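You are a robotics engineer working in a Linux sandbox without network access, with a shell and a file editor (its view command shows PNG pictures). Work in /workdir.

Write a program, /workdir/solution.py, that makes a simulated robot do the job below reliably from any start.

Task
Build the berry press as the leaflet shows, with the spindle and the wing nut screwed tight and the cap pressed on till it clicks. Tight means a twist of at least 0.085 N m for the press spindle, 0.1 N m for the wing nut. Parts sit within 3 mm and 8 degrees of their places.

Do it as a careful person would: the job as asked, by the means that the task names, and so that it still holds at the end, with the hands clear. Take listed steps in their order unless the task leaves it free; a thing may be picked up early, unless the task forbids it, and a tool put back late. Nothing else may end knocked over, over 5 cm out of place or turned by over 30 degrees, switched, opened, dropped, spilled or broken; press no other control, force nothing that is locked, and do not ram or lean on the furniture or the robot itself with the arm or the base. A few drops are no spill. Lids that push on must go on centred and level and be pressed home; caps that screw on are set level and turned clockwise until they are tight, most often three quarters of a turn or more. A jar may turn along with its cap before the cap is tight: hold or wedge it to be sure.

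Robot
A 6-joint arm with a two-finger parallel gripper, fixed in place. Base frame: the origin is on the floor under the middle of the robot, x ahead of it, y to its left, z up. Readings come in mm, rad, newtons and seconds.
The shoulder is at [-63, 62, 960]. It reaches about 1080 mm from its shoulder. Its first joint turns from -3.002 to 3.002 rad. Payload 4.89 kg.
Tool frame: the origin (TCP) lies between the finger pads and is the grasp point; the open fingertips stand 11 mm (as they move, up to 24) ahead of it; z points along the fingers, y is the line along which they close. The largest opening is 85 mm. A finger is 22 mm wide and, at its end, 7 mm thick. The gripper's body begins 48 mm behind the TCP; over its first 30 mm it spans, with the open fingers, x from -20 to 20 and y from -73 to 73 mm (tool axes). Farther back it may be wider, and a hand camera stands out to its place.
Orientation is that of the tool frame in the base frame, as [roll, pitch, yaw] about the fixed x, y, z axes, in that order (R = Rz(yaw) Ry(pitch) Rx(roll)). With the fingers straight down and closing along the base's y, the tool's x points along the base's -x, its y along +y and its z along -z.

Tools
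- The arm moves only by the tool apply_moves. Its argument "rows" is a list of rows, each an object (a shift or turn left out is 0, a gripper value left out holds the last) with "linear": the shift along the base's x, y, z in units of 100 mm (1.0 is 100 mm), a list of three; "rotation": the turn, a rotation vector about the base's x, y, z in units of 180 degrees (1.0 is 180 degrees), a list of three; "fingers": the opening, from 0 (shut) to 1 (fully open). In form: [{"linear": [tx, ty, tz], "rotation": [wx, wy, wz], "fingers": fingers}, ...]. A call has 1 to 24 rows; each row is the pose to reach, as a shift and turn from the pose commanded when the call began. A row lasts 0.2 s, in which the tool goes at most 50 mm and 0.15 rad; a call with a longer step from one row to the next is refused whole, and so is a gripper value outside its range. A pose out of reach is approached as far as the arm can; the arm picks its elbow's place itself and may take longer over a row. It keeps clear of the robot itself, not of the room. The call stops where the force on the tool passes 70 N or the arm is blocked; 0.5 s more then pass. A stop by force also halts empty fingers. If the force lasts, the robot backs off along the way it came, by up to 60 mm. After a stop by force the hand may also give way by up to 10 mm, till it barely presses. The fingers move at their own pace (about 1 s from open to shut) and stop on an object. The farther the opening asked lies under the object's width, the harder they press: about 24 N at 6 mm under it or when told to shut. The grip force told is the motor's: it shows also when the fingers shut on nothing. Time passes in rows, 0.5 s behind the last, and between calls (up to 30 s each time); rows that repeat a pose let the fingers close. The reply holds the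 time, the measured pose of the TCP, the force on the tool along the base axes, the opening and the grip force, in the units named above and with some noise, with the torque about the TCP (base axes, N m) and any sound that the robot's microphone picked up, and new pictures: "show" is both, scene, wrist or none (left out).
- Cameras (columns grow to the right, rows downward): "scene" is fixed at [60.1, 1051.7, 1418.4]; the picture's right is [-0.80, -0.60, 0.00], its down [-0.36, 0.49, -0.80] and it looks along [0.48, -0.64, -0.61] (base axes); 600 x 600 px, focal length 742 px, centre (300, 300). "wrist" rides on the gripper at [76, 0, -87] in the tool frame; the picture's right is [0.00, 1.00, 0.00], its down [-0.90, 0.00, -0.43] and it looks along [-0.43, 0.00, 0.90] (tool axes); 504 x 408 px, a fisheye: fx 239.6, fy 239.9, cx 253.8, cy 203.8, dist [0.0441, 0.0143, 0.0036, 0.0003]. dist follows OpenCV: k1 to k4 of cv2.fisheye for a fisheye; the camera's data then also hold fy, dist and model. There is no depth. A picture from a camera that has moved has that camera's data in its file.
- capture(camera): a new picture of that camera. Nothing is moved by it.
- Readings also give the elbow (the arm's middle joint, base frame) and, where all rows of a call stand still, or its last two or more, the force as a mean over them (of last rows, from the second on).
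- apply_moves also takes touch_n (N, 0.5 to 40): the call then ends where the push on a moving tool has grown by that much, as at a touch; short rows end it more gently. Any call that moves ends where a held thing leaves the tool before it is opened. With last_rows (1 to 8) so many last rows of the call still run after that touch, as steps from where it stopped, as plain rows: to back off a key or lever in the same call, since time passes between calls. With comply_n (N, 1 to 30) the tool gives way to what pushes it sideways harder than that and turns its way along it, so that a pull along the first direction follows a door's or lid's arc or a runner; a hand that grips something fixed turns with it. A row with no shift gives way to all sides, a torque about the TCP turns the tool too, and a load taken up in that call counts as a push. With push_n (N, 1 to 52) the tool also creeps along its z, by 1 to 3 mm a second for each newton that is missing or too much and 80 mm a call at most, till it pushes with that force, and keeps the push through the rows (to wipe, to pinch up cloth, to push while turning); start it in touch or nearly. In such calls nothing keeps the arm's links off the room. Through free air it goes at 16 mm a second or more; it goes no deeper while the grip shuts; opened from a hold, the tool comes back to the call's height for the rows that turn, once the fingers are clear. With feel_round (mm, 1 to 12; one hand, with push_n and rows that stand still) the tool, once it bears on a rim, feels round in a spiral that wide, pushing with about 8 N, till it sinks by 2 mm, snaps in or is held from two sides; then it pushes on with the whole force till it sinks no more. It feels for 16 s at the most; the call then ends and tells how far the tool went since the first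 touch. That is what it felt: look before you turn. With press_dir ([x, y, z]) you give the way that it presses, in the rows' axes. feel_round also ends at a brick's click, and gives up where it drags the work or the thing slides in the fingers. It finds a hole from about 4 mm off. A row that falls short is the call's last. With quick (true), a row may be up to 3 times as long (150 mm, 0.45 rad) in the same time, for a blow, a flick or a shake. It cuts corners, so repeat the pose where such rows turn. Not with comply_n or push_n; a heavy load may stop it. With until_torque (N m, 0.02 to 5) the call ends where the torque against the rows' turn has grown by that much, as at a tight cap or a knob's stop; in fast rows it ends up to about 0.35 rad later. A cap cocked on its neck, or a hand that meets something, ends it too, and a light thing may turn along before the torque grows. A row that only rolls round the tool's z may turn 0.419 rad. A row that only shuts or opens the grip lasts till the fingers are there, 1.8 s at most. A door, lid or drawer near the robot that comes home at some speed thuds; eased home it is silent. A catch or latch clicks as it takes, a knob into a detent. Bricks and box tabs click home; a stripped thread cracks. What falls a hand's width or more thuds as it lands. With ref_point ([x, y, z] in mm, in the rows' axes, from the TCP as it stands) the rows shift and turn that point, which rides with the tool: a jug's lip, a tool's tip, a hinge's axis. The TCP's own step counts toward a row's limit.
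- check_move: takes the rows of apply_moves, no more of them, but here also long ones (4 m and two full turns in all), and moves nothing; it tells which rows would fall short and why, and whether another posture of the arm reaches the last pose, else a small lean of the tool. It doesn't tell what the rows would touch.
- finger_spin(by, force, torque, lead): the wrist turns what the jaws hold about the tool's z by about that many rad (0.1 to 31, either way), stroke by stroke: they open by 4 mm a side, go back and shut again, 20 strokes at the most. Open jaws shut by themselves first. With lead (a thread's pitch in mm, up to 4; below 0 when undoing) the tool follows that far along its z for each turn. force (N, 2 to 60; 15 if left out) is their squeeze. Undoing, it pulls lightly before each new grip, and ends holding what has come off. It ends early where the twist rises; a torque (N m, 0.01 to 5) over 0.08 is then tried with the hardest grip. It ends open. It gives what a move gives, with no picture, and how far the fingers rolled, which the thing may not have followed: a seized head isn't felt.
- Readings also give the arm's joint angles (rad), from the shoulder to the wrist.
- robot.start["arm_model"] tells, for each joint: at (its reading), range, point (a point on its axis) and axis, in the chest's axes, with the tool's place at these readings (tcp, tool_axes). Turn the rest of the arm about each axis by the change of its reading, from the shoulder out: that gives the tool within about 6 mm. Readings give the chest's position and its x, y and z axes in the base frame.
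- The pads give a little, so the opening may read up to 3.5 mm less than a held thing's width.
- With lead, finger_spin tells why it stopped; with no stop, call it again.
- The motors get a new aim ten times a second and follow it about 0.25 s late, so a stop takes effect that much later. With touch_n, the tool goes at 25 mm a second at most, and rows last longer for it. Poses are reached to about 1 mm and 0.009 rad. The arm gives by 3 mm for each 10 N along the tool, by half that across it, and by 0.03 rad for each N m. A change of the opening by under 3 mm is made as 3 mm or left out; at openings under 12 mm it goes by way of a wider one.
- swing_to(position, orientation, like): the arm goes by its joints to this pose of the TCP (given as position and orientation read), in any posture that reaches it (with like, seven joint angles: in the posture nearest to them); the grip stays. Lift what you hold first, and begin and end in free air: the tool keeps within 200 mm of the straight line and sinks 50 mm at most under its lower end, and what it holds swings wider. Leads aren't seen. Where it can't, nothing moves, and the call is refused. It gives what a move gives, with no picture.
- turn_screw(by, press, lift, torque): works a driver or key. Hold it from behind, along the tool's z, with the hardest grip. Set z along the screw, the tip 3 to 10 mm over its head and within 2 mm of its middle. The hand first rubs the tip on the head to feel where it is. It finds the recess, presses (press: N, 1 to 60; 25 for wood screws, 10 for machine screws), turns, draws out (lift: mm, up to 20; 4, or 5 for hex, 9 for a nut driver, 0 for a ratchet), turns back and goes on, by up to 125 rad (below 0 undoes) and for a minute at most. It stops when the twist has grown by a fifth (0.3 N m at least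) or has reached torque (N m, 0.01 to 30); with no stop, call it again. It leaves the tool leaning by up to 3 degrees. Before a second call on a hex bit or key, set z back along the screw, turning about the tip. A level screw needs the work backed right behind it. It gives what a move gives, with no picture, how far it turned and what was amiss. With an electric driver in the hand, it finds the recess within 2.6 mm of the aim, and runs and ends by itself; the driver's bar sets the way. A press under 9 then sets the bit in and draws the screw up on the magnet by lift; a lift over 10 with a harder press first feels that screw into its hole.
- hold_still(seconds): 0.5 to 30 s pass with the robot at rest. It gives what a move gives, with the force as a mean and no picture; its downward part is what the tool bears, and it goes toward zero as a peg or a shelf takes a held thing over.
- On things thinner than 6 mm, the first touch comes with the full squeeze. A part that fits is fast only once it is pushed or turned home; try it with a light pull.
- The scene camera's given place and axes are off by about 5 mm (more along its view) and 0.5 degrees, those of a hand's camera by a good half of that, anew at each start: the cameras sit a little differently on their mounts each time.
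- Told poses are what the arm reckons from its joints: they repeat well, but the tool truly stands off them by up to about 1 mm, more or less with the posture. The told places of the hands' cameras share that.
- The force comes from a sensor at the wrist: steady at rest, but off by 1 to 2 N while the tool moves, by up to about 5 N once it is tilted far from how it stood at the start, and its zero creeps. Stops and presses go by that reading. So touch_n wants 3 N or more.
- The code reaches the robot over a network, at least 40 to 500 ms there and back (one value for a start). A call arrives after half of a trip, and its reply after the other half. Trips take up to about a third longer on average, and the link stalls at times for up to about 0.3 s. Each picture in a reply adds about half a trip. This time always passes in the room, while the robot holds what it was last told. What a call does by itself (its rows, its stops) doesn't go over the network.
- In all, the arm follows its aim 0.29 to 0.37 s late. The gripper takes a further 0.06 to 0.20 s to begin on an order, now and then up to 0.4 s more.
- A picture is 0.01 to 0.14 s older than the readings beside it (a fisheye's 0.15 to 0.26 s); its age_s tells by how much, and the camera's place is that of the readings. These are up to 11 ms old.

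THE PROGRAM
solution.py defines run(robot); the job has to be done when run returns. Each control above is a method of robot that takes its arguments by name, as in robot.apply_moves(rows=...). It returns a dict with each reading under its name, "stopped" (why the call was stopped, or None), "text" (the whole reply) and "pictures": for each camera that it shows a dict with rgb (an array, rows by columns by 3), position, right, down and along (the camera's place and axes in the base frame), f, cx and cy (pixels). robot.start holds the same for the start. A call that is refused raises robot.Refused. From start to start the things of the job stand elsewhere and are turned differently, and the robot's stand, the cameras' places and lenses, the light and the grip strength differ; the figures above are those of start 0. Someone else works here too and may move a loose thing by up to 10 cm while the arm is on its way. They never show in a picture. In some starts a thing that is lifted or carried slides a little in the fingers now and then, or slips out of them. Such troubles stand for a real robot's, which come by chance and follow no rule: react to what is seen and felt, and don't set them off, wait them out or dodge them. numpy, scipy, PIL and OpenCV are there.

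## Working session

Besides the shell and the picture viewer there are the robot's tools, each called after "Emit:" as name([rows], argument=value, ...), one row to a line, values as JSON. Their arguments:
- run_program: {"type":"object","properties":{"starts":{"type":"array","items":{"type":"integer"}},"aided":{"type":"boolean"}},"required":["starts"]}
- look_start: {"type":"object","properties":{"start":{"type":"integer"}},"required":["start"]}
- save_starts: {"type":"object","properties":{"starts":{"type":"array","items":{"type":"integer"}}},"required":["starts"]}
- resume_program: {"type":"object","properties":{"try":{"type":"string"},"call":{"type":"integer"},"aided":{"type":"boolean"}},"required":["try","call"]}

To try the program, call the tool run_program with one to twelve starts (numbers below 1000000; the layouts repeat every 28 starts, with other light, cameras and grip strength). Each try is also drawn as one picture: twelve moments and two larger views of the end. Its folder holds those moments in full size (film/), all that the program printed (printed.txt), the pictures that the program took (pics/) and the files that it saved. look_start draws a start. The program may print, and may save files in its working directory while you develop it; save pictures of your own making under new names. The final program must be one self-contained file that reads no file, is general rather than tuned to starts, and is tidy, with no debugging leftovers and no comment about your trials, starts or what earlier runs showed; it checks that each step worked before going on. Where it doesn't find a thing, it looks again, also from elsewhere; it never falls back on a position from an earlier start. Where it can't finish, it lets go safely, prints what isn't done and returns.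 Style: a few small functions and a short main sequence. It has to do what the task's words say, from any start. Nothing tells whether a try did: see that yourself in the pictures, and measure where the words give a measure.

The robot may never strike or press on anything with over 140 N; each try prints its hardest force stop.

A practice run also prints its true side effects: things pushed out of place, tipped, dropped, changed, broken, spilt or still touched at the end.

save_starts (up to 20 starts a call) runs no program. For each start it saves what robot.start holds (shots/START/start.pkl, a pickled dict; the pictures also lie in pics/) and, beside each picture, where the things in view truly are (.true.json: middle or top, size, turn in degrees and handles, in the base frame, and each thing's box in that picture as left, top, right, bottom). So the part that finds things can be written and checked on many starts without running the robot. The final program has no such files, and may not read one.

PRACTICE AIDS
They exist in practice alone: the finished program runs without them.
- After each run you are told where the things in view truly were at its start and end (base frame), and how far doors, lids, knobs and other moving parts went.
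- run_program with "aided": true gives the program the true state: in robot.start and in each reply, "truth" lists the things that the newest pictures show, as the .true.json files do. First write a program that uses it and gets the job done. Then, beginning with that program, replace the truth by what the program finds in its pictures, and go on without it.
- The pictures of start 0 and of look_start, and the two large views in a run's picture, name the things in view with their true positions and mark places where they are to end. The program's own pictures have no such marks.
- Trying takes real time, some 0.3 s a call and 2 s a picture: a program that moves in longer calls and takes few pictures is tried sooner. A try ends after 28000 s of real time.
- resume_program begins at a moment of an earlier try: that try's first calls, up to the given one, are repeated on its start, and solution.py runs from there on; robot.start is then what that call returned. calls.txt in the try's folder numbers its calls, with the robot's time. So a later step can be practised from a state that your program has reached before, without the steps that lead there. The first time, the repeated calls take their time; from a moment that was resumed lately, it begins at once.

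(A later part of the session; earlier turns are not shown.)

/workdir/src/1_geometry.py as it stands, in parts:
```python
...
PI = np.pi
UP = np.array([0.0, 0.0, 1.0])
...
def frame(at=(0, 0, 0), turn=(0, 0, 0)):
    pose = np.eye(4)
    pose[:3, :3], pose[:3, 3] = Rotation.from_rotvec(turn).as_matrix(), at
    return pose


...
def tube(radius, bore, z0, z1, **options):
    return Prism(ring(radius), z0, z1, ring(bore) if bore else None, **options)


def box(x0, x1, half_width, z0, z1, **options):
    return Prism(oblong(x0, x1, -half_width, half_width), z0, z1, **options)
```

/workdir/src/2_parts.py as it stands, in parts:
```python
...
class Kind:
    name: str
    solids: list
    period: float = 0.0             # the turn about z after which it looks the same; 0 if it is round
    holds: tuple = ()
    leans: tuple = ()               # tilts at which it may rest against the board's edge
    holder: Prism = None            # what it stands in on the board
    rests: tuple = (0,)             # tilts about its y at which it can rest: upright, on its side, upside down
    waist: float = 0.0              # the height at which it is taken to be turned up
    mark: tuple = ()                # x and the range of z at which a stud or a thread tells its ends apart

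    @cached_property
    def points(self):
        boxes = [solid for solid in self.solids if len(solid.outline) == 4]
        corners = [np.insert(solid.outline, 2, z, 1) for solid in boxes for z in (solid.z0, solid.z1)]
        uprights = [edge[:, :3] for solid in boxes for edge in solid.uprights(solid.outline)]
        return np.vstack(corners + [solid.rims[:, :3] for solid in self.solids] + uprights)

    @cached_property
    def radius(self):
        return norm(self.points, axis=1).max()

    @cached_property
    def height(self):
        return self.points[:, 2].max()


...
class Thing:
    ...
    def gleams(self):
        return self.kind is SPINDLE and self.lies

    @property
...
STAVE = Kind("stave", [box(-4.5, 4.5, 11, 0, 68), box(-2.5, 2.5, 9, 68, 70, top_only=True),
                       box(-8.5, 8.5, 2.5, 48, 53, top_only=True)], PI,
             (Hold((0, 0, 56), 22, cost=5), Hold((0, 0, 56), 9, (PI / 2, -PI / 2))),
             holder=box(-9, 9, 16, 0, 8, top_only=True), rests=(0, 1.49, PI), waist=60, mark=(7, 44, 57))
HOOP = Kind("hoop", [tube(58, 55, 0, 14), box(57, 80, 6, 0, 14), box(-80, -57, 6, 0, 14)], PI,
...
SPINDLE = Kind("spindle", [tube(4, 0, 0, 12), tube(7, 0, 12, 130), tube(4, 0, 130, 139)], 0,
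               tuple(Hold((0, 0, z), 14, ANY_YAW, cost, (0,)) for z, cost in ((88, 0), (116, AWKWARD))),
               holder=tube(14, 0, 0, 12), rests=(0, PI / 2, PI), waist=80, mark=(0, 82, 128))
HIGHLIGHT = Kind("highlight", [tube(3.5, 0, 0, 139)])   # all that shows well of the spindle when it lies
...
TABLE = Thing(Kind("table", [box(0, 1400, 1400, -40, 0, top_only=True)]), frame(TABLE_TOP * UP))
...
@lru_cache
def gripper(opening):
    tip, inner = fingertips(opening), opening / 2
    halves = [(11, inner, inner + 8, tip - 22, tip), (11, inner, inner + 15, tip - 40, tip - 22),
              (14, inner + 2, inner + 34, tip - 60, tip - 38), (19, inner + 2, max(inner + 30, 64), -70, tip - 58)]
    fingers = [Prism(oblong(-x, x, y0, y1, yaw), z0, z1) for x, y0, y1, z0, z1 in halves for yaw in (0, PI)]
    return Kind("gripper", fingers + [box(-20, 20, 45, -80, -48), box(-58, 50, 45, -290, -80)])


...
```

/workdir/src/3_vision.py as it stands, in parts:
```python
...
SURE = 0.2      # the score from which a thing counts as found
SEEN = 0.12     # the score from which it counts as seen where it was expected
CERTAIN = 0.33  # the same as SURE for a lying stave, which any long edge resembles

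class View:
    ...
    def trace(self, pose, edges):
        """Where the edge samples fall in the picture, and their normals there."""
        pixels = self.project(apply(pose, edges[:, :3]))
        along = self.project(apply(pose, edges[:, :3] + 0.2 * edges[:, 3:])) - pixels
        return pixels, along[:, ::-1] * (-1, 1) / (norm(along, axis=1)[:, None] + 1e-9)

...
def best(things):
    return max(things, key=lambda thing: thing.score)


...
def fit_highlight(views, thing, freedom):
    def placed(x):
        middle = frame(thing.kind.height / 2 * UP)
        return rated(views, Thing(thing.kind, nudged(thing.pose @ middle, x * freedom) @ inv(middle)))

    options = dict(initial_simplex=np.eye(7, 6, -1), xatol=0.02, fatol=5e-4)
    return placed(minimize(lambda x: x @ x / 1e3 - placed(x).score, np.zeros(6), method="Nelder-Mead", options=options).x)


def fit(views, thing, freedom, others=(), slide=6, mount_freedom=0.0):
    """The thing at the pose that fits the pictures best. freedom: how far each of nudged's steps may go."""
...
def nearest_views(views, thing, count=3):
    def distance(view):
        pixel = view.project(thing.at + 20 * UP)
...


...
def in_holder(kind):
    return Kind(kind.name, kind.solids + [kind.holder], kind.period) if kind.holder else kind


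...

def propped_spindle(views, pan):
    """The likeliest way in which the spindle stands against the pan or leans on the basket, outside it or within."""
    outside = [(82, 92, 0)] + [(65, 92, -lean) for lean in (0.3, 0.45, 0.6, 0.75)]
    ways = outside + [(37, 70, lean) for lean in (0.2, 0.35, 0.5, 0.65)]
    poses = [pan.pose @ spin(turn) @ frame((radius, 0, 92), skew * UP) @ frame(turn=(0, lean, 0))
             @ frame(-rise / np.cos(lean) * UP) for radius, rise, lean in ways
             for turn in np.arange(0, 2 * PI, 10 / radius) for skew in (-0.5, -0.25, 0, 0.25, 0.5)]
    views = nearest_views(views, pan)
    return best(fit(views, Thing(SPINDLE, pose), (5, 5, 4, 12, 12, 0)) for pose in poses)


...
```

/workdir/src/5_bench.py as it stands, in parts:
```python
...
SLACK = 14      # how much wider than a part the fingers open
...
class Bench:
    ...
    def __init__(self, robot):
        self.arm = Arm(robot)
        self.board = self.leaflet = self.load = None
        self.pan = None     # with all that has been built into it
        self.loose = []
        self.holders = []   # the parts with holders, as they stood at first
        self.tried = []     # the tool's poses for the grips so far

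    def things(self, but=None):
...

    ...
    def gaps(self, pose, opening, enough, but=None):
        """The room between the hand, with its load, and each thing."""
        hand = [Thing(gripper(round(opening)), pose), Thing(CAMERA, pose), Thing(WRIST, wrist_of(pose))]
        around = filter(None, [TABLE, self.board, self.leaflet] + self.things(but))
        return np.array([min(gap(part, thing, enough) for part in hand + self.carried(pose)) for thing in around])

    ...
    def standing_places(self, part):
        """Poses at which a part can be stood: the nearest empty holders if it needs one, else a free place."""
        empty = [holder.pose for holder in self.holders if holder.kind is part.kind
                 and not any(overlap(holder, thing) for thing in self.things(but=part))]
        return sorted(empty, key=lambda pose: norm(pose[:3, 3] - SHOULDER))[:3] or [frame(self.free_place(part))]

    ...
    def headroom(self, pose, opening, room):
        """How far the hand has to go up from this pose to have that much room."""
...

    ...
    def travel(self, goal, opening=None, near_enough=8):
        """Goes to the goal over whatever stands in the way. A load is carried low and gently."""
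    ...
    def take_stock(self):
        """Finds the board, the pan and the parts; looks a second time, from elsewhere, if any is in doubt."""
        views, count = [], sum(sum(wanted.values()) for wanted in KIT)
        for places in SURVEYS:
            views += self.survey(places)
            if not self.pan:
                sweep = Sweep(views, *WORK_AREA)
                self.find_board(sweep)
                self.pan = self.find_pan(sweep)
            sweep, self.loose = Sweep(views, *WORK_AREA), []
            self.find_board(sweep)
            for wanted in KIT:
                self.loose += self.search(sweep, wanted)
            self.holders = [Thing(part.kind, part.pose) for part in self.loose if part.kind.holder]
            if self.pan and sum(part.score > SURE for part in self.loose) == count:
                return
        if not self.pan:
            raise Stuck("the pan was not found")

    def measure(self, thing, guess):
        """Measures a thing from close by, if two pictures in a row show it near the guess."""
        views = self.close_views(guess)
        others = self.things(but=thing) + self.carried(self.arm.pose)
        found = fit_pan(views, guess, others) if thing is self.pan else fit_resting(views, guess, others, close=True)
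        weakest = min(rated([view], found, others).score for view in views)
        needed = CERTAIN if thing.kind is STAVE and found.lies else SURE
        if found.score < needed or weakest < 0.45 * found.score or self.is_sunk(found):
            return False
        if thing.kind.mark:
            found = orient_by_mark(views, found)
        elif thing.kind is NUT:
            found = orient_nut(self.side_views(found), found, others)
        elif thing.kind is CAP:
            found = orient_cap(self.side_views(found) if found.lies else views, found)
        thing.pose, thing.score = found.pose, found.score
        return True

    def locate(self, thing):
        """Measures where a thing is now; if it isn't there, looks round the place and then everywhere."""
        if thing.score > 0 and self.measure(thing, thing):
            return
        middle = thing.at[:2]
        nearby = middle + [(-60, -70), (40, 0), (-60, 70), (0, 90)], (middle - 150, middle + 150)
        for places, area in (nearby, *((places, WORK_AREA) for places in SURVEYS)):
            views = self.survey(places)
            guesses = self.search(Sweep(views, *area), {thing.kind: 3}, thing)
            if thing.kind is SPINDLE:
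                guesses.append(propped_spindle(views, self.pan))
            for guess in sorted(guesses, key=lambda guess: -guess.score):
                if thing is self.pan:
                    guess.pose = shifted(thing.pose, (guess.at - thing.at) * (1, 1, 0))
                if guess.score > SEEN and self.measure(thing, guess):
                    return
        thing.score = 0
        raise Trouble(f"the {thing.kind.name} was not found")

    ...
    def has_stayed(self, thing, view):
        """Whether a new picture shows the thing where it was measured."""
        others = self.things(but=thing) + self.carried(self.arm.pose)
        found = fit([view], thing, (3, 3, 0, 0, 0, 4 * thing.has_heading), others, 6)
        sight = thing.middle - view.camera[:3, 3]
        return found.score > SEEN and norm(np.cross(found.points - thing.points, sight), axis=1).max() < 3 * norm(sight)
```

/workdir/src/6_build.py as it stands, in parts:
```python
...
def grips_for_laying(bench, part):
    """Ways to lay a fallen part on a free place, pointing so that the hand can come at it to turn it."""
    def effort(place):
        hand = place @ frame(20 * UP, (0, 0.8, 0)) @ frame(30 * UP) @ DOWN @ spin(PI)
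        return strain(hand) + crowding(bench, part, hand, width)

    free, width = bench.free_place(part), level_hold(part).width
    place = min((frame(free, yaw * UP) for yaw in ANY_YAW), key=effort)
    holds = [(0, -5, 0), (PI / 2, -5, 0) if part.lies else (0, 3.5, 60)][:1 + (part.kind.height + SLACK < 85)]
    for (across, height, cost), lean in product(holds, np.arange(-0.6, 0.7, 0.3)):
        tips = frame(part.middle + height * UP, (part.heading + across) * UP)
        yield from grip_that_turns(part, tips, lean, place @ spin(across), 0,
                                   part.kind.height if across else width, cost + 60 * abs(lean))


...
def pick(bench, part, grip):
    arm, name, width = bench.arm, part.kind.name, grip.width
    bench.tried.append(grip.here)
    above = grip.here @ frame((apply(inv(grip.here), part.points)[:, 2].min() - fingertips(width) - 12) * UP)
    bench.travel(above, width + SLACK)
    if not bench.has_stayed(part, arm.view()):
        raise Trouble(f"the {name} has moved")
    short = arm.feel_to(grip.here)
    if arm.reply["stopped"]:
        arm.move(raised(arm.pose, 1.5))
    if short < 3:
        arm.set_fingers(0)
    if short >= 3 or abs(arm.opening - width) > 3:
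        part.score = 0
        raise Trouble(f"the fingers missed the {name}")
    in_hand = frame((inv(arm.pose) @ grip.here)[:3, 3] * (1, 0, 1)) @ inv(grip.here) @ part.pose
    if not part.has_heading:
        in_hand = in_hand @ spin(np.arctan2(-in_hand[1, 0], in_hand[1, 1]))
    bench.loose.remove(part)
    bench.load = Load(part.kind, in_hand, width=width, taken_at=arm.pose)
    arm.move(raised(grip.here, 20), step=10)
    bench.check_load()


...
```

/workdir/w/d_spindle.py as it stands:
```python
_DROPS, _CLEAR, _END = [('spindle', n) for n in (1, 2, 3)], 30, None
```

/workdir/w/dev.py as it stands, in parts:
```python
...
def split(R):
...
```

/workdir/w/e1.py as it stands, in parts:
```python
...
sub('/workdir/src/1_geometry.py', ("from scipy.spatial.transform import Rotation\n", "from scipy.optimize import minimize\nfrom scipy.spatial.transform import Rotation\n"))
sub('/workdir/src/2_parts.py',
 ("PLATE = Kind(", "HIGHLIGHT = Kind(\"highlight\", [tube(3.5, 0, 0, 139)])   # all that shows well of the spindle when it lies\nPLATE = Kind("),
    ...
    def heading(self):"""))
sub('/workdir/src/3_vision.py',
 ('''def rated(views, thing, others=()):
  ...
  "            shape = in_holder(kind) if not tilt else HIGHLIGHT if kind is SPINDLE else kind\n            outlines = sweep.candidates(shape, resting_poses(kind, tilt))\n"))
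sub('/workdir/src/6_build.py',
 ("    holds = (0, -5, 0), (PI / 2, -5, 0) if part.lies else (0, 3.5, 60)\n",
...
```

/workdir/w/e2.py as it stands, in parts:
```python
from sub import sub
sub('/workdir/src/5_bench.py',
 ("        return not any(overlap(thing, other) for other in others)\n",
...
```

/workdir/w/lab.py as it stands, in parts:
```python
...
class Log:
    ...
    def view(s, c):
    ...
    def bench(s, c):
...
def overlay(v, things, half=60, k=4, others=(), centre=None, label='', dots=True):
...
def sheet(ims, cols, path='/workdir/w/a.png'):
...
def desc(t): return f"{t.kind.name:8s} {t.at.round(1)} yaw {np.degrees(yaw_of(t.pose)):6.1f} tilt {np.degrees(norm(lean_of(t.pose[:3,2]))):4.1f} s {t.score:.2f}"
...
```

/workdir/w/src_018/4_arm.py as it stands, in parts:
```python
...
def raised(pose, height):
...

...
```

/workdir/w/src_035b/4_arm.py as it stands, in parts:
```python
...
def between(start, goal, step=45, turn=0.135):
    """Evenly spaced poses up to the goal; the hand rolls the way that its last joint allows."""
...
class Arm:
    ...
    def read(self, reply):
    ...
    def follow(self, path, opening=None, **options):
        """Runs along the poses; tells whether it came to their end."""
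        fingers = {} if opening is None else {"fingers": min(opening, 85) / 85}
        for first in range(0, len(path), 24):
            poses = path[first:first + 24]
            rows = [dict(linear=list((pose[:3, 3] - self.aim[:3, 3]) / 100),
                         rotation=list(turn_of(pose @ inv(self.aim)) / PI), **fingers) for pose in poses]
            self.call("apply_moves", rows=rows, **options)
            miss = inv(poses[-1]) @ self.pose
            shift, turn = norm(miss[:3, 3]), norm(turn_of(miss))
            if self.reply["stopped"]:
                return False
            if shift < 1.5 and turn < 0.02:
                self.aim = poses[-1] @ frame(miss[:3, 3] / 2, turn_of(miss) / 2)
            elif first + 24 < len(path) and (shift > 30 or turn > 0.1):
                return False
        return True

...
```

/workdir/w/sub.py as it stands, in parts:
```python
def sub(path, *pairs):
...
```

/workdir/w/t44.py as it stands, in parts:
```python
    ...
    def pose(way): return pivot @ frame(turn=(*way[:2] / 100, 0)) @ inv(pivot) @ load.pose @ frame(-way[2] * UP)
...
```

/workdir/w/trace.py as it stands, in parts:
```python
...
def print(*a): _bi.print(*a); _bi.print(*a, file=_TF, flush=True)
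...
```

View /workdir/w/a.png

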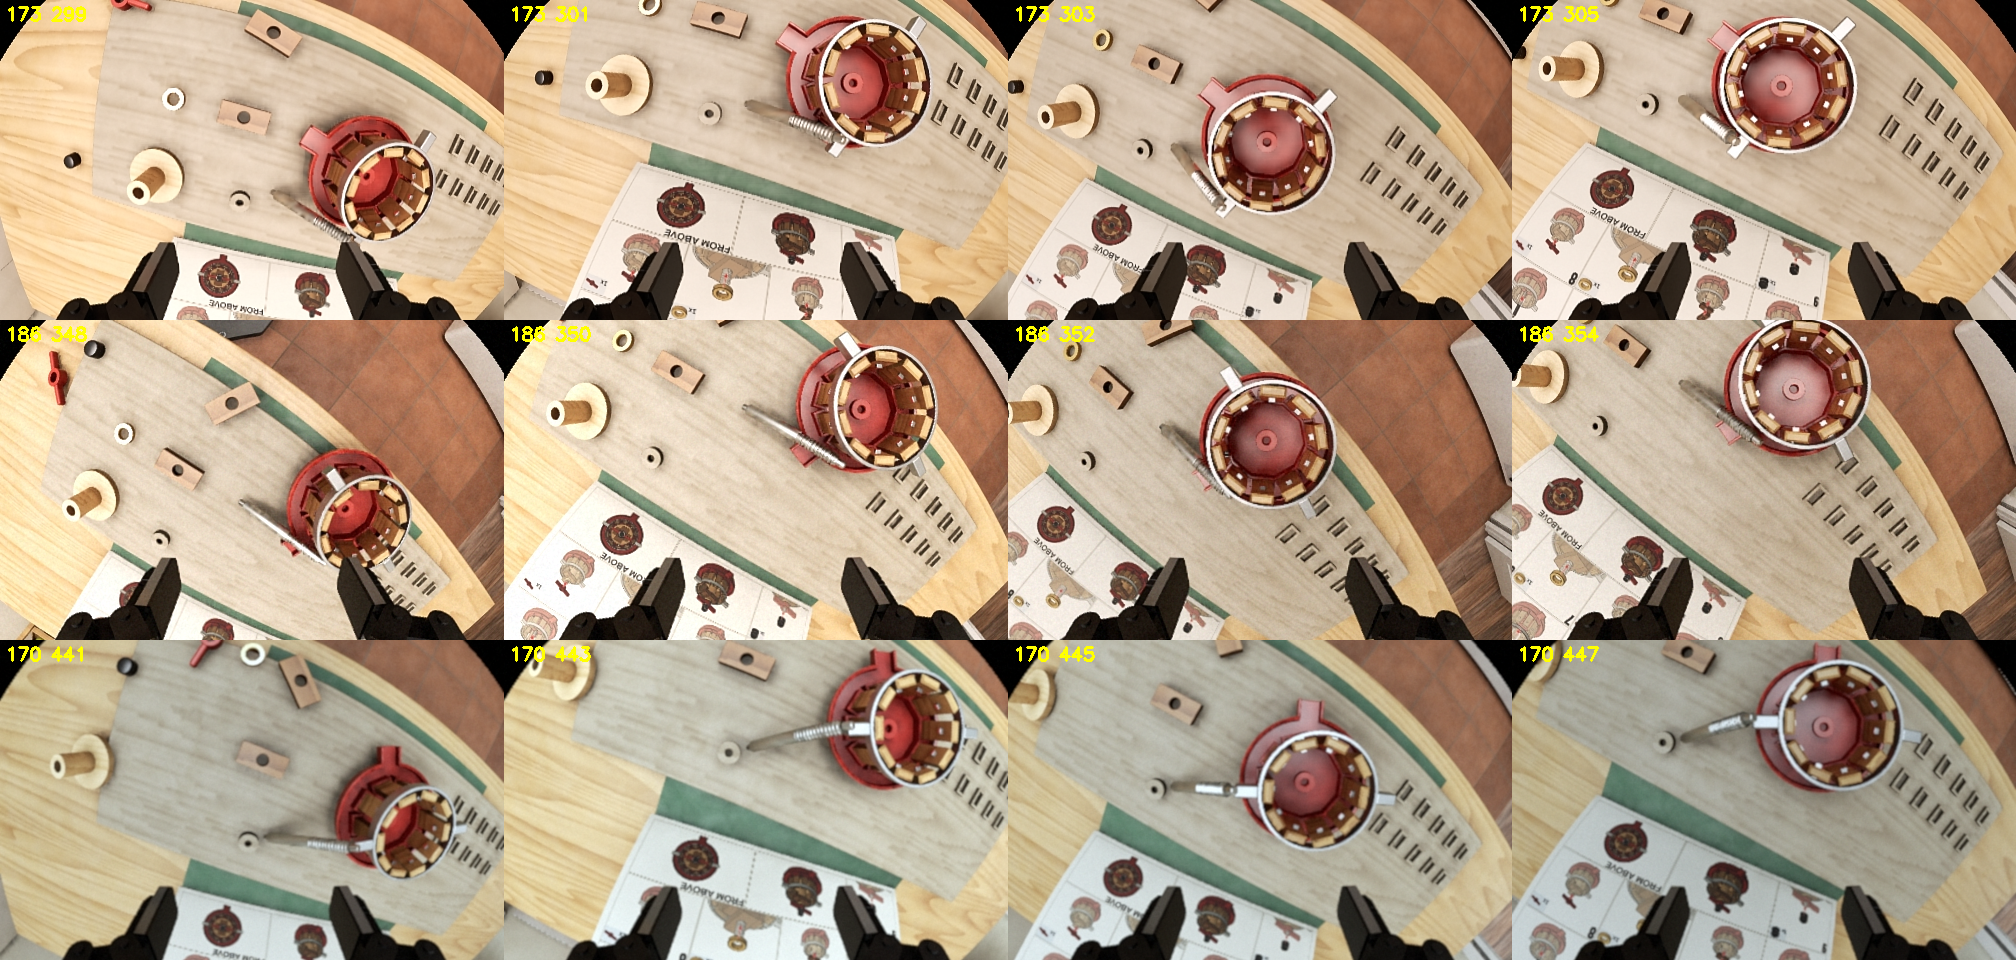

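```bash
cd /workdir/w && cat > e3.py <<'E'
from sub import sub
sub('/workdir/src/2_parts.py',
 ("    holder: Prism = None            # what it stands in on the board", "    holder: \"Kind\" = None           # what it stands in on the board"),
 ("""             holder=box(-9, 9, 16, 0, 8, top_only=True), rests=(0, 1.49, PI), waist=60, mark=(7, 44, 57))""",
  """             holder=Kind("holder", [box(-9, 9, 16, 0, 8, top_only=True)]),
             rests=(0, 1.49, PI), waist=60, mark=(7, 44, 57))"""),
 ("holder=tube(14, 0, 0, 12), rests", "holder=Kind(\"holder\", [tube(14, 0, 0, 12)]), rests"),
 ("        return self.kind is SPINDLE and self.lies\n", "        return self.kind is SPINDLE and abs(self.slant - PI / 2) < 0.45\n"),
 ("max(inner + 30, 64), -70, tip - 58)]", "max(inner + 30, 64), -130, tip - 58)]"),
 ("def gripper(opening):\n", "def gripper(opening):\n    \"\"\"The hand's shape; its knuckles are drawn out backward, to stand for their way in.\"\"\"\n"))
sub('/workdir/src/3_vision.py',
 ("CERTAIN = 0.33  # the same as SURE for a lying stave, which any long edge resembles", "CERTAIN = 0.33  # the same as SURE for a lying stave or spindle, which any long edge resembles"),
 ("kind.solids + [kind.holder]", "kind.solids + kind.holder.solids"),
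 ('''    options = dict(initial_simplex=np.eye(7, 6, -1), xatol=0.02, fatol=5e-4)
    return placed(minimize(lambda x: x @ x / 1e3 - placed(x).score, np.zeros(6), method="Nelder-Mead", options=options).x)
''', '''    result = minimize(lambda x: x @ x / 1e3 - placed(x).score, np.zeros(6), method="Nelder-Mead",
                      options=dict(initial_simplex=np.eye(7, 6, -1), xatol=0.02, fatol=5e-4))
    return placed(result.x)
'''),
 ('''    outside = [(82, 92, 0)] + [(65, 92, -lean) for lean in (0.3, 0.45, 0.6, 0.75)]
''', '''    outside = [(82, 92, 0), (86, 92, -0.75)] + [(65, 92, -lean) for lean in (0.3, 0.45, 0.6, 0.75, 0.9)]
'''),
 ("for skew in (-0.5, -0.25, 0, 0.25, 0.5)]", "for skew in np.linspace(-1.25, 1.25, 11)]"))
sub('/workdir/src/5_bench.py',
 ("        self.holders = []   # the parts with holders, as they stood at first\n", "        self.holders = []\n"),
 ("[TABLE, self.board, self.leaflet] + self.things(but))", "[TABLE, self.board, self.leaflet] + self.holders + self.things(but))"),
 ("if holder.kind is part.kind\n", "if holder.kind is part.kind.holder\n"),
 ("[Thing(part.kind, part.pose) for part in self.loose if part.kind.holder]", "[Thing(part.kind.holder, part.pose) for part in self.loose if part.kind.holder]"),
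 ("CERTAIN if thing.kind is STAVE and found.lies else SURE", "CERTAIN if found.gleams or thing.kind is STAVE and found.lies else SURE"),
 ('''        return found.score > SEEN and norm(np.cross(found.points - thing.points, sight), axis=1).max() < 3 * norm(sight)
''', '''        shift = norm(np.cross(found.points - thing.points, sight), axis=1).max() / norm(sight)
        return found.score > SEEN and (shift < 3 or thing.gleams)     # a highlight wanders with the viewpoint
'''))
sub('/workdir/src/6_build.py',
 ('''    holds = [(0, -5, 0), (PI / 2, -5, 0) if part.lies else (0, 3.5, 60)][:1 + (part.kind.height + SLACK < 85)]
    for (across, height, cost), lean in product(holds, np.arange(-0.6, 0.7, 0.3)):
        tips = frame(part.middle + height * UP, (part.heading + across) * UP)
''', '''    if part.kind is SPINDLE:
        holds = [(0, along, -5, abs(along)) for along in (0, -30, 30)]
    else:
        holds = [(0, 0, -5, 0), (PI / 2, 0, -5, 0) if part.lies else (0, 0, 3.5, 60)]
    for (across, along, height, cost), lean in product(holds, np.arange(-0.6, 0.7, 0.3)):
        tips = frame(part.middle + along * part.pose[:3, 2] + height * UP, (part.heading + across) * UP)
'''))
E
python3 e3.py; cat > t98.py <<'E'
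from lab import *
import re
ims=[]
for s,k in [((173,0),(186,2)),((170,2),(188,1))][int(sys.argv[1])]:
    L=Log(f'037_start{s}')
    tr=open(f'../runs/037_start{s}/trace.txt').read()
    c0=int(re.findall(r'c(\d+)\] FAULT',tr)[k])
    ids=[c for c in L.ids if c>c0][2:6]
    b=L.bench(ids[0]); views=[L.view(c) for c in ids]
    t0=time.time(); f=propped_spindle(views,b.pan); print(s,desc(f),round(time.time()-t0))
    ims+=[overlay(v,[f],80,3,label=f'{s} {f.score:.2f}') for v in views]
sheet(ims,4,f'/workdir/w/b{sys.argv[1]}.png')
E
python3 t98.py 0 & python3 t98.py 1; wait; python3 -c "
import cv2,numpy as np
cv2.imwrite('a.png',cv2.resize(np.vstack([cv2.imread('b0.png'),cv2.imread('b1.png')]),None,fx=.75,fy=.75,interpolation=cv2.INTER_AREA))"
```

```text
173 spindle  [586.5 319.2 748.5] yaw  -86.7 tilt 40.1 s 0.36 218
186 spindle  [364.9 386.1 753. ] yaw -109.0 tilt 50.7 s 0.15 214
170 spindle  [649.9 395.6 743.8] yaw  -44.1 tilt 45.1 s 0.22 219
188 spindle  [410.5 459.8 752.4] yaw  -27.9 tilt 33.0 s 0.15 213
```

View /workdir/w/a.png

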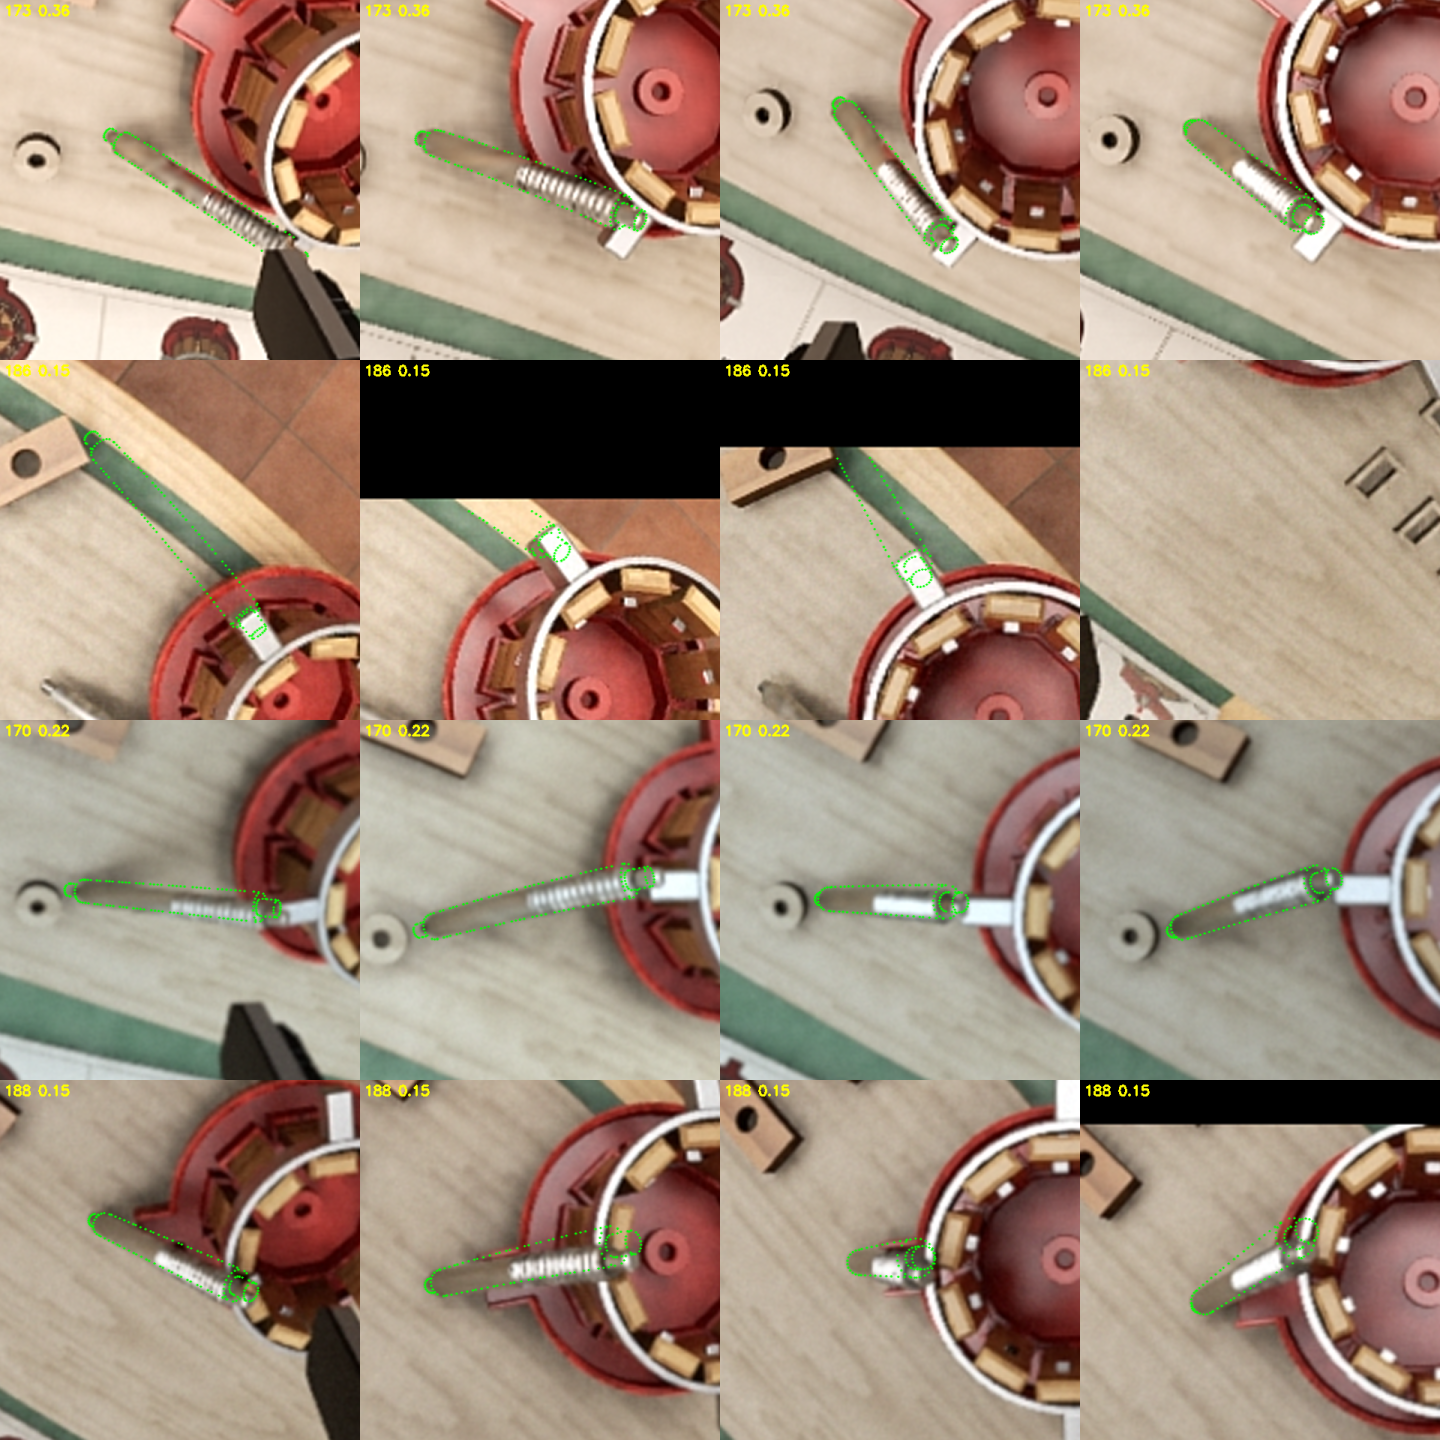

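```bash
cd /workdir/w && cat > e4.py <<'E'
from sub import sub
sub('/workdir/src/3_vision.py',
 ('''def propped_spindle(views, pan):
    """The likeliest way in which the spindle stands against the pan or leans on the basket, outside it or within."""
''','''def propped_spindle(views, pan, place):
    """The likeliest way in which the spindle, dropped at this place, stands against the pan or leans on the basket."""
'''),
 ('''    ways = outside + [(37, 70, lean) for lean in (0.2, 0.35, 0.5, 0.65)]
''','''    inside = [(37, 70, lean) for lean in (0.2, 0.35, 0.5, 0.65)]
'''),
 ("for radius, rise, lean in ways\n","for radius, rise, lean in outside + inside\n"),
 ('''    views = nearest_views(views, pan)
    return best(fit(views, Thing(SPINDLE, pose), (5, 5, 4, 12, 12, 0)) for pose in poses)
''','''    poses.sort(key=lambda pose: norm(pose[:2, 3] - place))
    return best(fit(nearest_views(views, pan), Thing(SPINDLE, pose), (5, 5, 4, 12, 12, 0)) for pose in poses[:1200])
'''))
sub('/workdir/src/5_bench.py', ("propped_spindle(views, self.pan))","propped_spindle(views, self.pan, middle))"))
E
python3 e4.py; sed -i 's/f=propped_spindle(views,b.pan); print(s,/sp=[t for t in b.loose if t.kind is SPINDLE][0]; f=propped_spindle(views,b.pan,sp.at[:2]); print(s,sp.at.round(),/' t98.py; python3 t98.py 0 & python3 t98.py 1; wait; awk 'length>120' ../src/*.py
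```

```text
173 [570. 343. 750.] spindle  [586.5 319.2 748.5] yaw  -86.7 tilt 40.1 s 0.36 58
186 [484. 491. 750.] spindle  [474.8 486.2 738.9] yaw   -0.7 tilt 27.2 s 0.12 61
170 [631. 421. 750.] spindle  [649.9 395.6 743.8] yaw  -44.1 tilt 45.1 s 0.22 61
188 [380. 483. 750.] spindle  [410.5 459.8 752.4] yaw  -27.9 tilt 33.0 s 0.15 60
```

```bash
cd /workdir; tail -12 runs/037_start185/trace.txt | cut -c1-200; tail -8 runs/037_start185/calls.txt | cut -c1-300; cd w; cat > t99.py <<'E'
from lab import *
L=Log('037_start185')
for c in sorted(L.calls)[-8:]:
    y=L.calls[c][4]; print(c,L.calls[c][3],y['stopped'],y['position'],np.round(y['orientation'],2),y['wrist_force'],y['opening'],np.round(y['joint angles'],2) if 'joint angles' in y else '', [l for l in y['text'].split('\n') if l.split(':')[0] not in y and l.strip()][:3])
E
python3 t99.py
```

```text
[1055.7 c427]   stayed spindle True d[-0.1 -0.3  0. ] r[0. 0. 0.] s 0.33
[1061.0 c428]   feel -0.2  [-0.1  0.4] F [-0.1, 0.2, 0.2] o 28.3
[1068.1 c431] FAULT drop False spindle at [652. 373. 880.] pan [649. 417. 750.]
[1071.0 c432]    call apply_moves {} stopped: None heard: thud [651.8, 376.4, 991.2] F [0.0, 0.3, 0.1] T [-0.05, -0.01, -0.02] o 39.1 []
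Trying again: the spindle slipped out of the fingers.
[1081.8 c439] measure False spindle [657.9 369.4 740.3] yaw 42.3 tilt 14.7 s 0.06 d[-0.3 -9.4 -9.7] r[ -2.6 -14.4   0.4] [-0.05, 0.16]
[1128.9 c451]   mark False spindle [696.7 303.5 756.9] yaw 74.6 tilt 90.0 s 0.22 
[1128.9 c451] measure True spindle [696.7 303.5 756.9] yaw 74.6 tilt 90.0 s 0.22 d[ -7.2   0.7 143.1] r[-168.1   48.4  -31.5] [0.16, 0.28]
[1128.9 c451]   grip w 14 yaw -105 lean 40 gap -27.1 | yaw -90 lean 50 gap 10.0 | cost 0 12 23934
[1128.9 c451]   grip w 14 yaw -105 lean 0 gap -16.1 | yaw 30 lean 0 gap 2.7 | cost 0 2 15608
Stopped: row 1 steps farther than a row can; nothing moved. Not done: spindle, plate, block, block, washer, wing nut, cap.
[1142.1 c454] cpu 777 views 156
447 1093.8 s capture
448 1126.2 s apply_moves
449 1126.4 s capture
450 1128.9 s apply_moves
451 1129.2 s capture
452 1138.7 s apply_moves
453 1140.4 s apply_moves
454 1142.1 s apply_moves
442 {} None [724.5, 389.0, 965.3] [-3.14  0.   -2.79] [-0.4, 0.2, -0.2] 85.1 [0.36 0.7  0.   1.07 1.77 1.57 0.  ] []
444 {} None [622.3, 463.5, 965.2] [ 3.14  0.   -2.64] [-0.2, 0.3, 0.2] 85.1 [ 0.5   0.6   0.    1.25  1.84  1.57 -0.  ] []
446 {} None [683.1, 482.7, 964.3] [-3.14  0.   -2.65] [-0.6, 0.4, 0.4] 85.1 [ 0.49  0.75  0.    0.98  1.74  1.57 -0.  ] []
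448 {} None [712.8, 423.3, 896.6] [ 3.14 -0.   -2.8 ] [-0.4, 0.4, 0.0] 85.1 [0.4  0.77 0.   1.13 1.9  1.57 0.06] []
450 {} None [742.6, 338.8, 956.0] [-3.14  0.   -2.8 ] [-0.1, 0.4, 0.2] 85.1 [ 0.28  0.68  0.    1.12  1.81  1.57 -0.06] []
452 {} None [717.6, 369.2, 858.0] [-3.13 -0.01  1.3 ] [0.1, -4.7, 34.7] 29.6 [0.33 0.75 0.   1.27 2.02 1.56 2.17] []
453 {} None [715.5, 370.1, 841.2] [-3.14 -0.    1.3 ] [1.6, 0.5, 0.1] 43.1 [0.34 0.76 0.   1.29 2.06 1.57 2.18] []
454 {} None [715.0, 370.8, 901.3] [-3.14 -0.    1.3 ] [-0.4, 0.4, -0.7] 43.5 [0.34 0.7  0.   1.23 1.94 1.57 2.18] []
```

```bash
cd /workdir/w && cat > e5.py <<'E'
from sub import sub
sub('/workdir/src/4_arm.py',
 ('''        for first in range(0, len(path), 24):
            poses = path[first:first + 24]
''','''        while path:
            poses, path = path[:24], path[24:]
'''),
 ('''            elif first + 24 < len(path) and (shift > 30 or turn > 0.1):
                return False
''','''            elif path and (shift > 30 or turn > 0.1):
                return False
            elif path:
                path = between(self.aim, path[0]) + path[1:]
'''))
sub('/workdir/src/6_build.py',
 ("    bench.travel(above, width + SLACK)\n","    bench.travel(raised(above, bench.headroom(above, width + SLACK, 1)), width + SLACK)\n"))
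E
python3 e5.py; cd ..; sed -n '/def follow/,/return True/p' src/4_arm.py; echo "_DROPS, _CLEAR, _END = [('spindle', n) for n in (1, 2)], 30, None" > w/d_spindle.py && ./mk.sh "w/d_spindle.py w/drops3.py" && awk 'length>120' src/*.py
```

```text
    def follow(self, path, opening=None, **options):
        """Runs along the poses; tells whether it came to their end."""
        fingers = {} if opening is None else {"fingers": min(opening, 85) / 85}
        while path:
            poses, path = path[:24], path[24:]
            rows = [dict(linear=list((pose[:3, 3] - self.aim[:3, 3]) / 100),
                         rotation=list(turn_of(pose @ inv(self.aim)) / PI), **fingers) for pose in poses]
            self.call("apply_moves", rows=rows, **options)
            miss = inv(poses[-1]) @ self.pose
            shift, turn = norm(miss[:3, 3]), norm(turn_of(miss))
            if self.reply["stopped"]:
                return False
            if shift < 1.5 and turn < 0.02:
                self.aim = poses[-1] @ frame(miss[:3, 3] / 2, turn_of(miss) / 2)
            elif path and (shift > 30 or turn > 0.1):
                return False
            elif path:
                path = between(self.aim, path[0]) + path[1:]
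        return True
1501 solution.py
```

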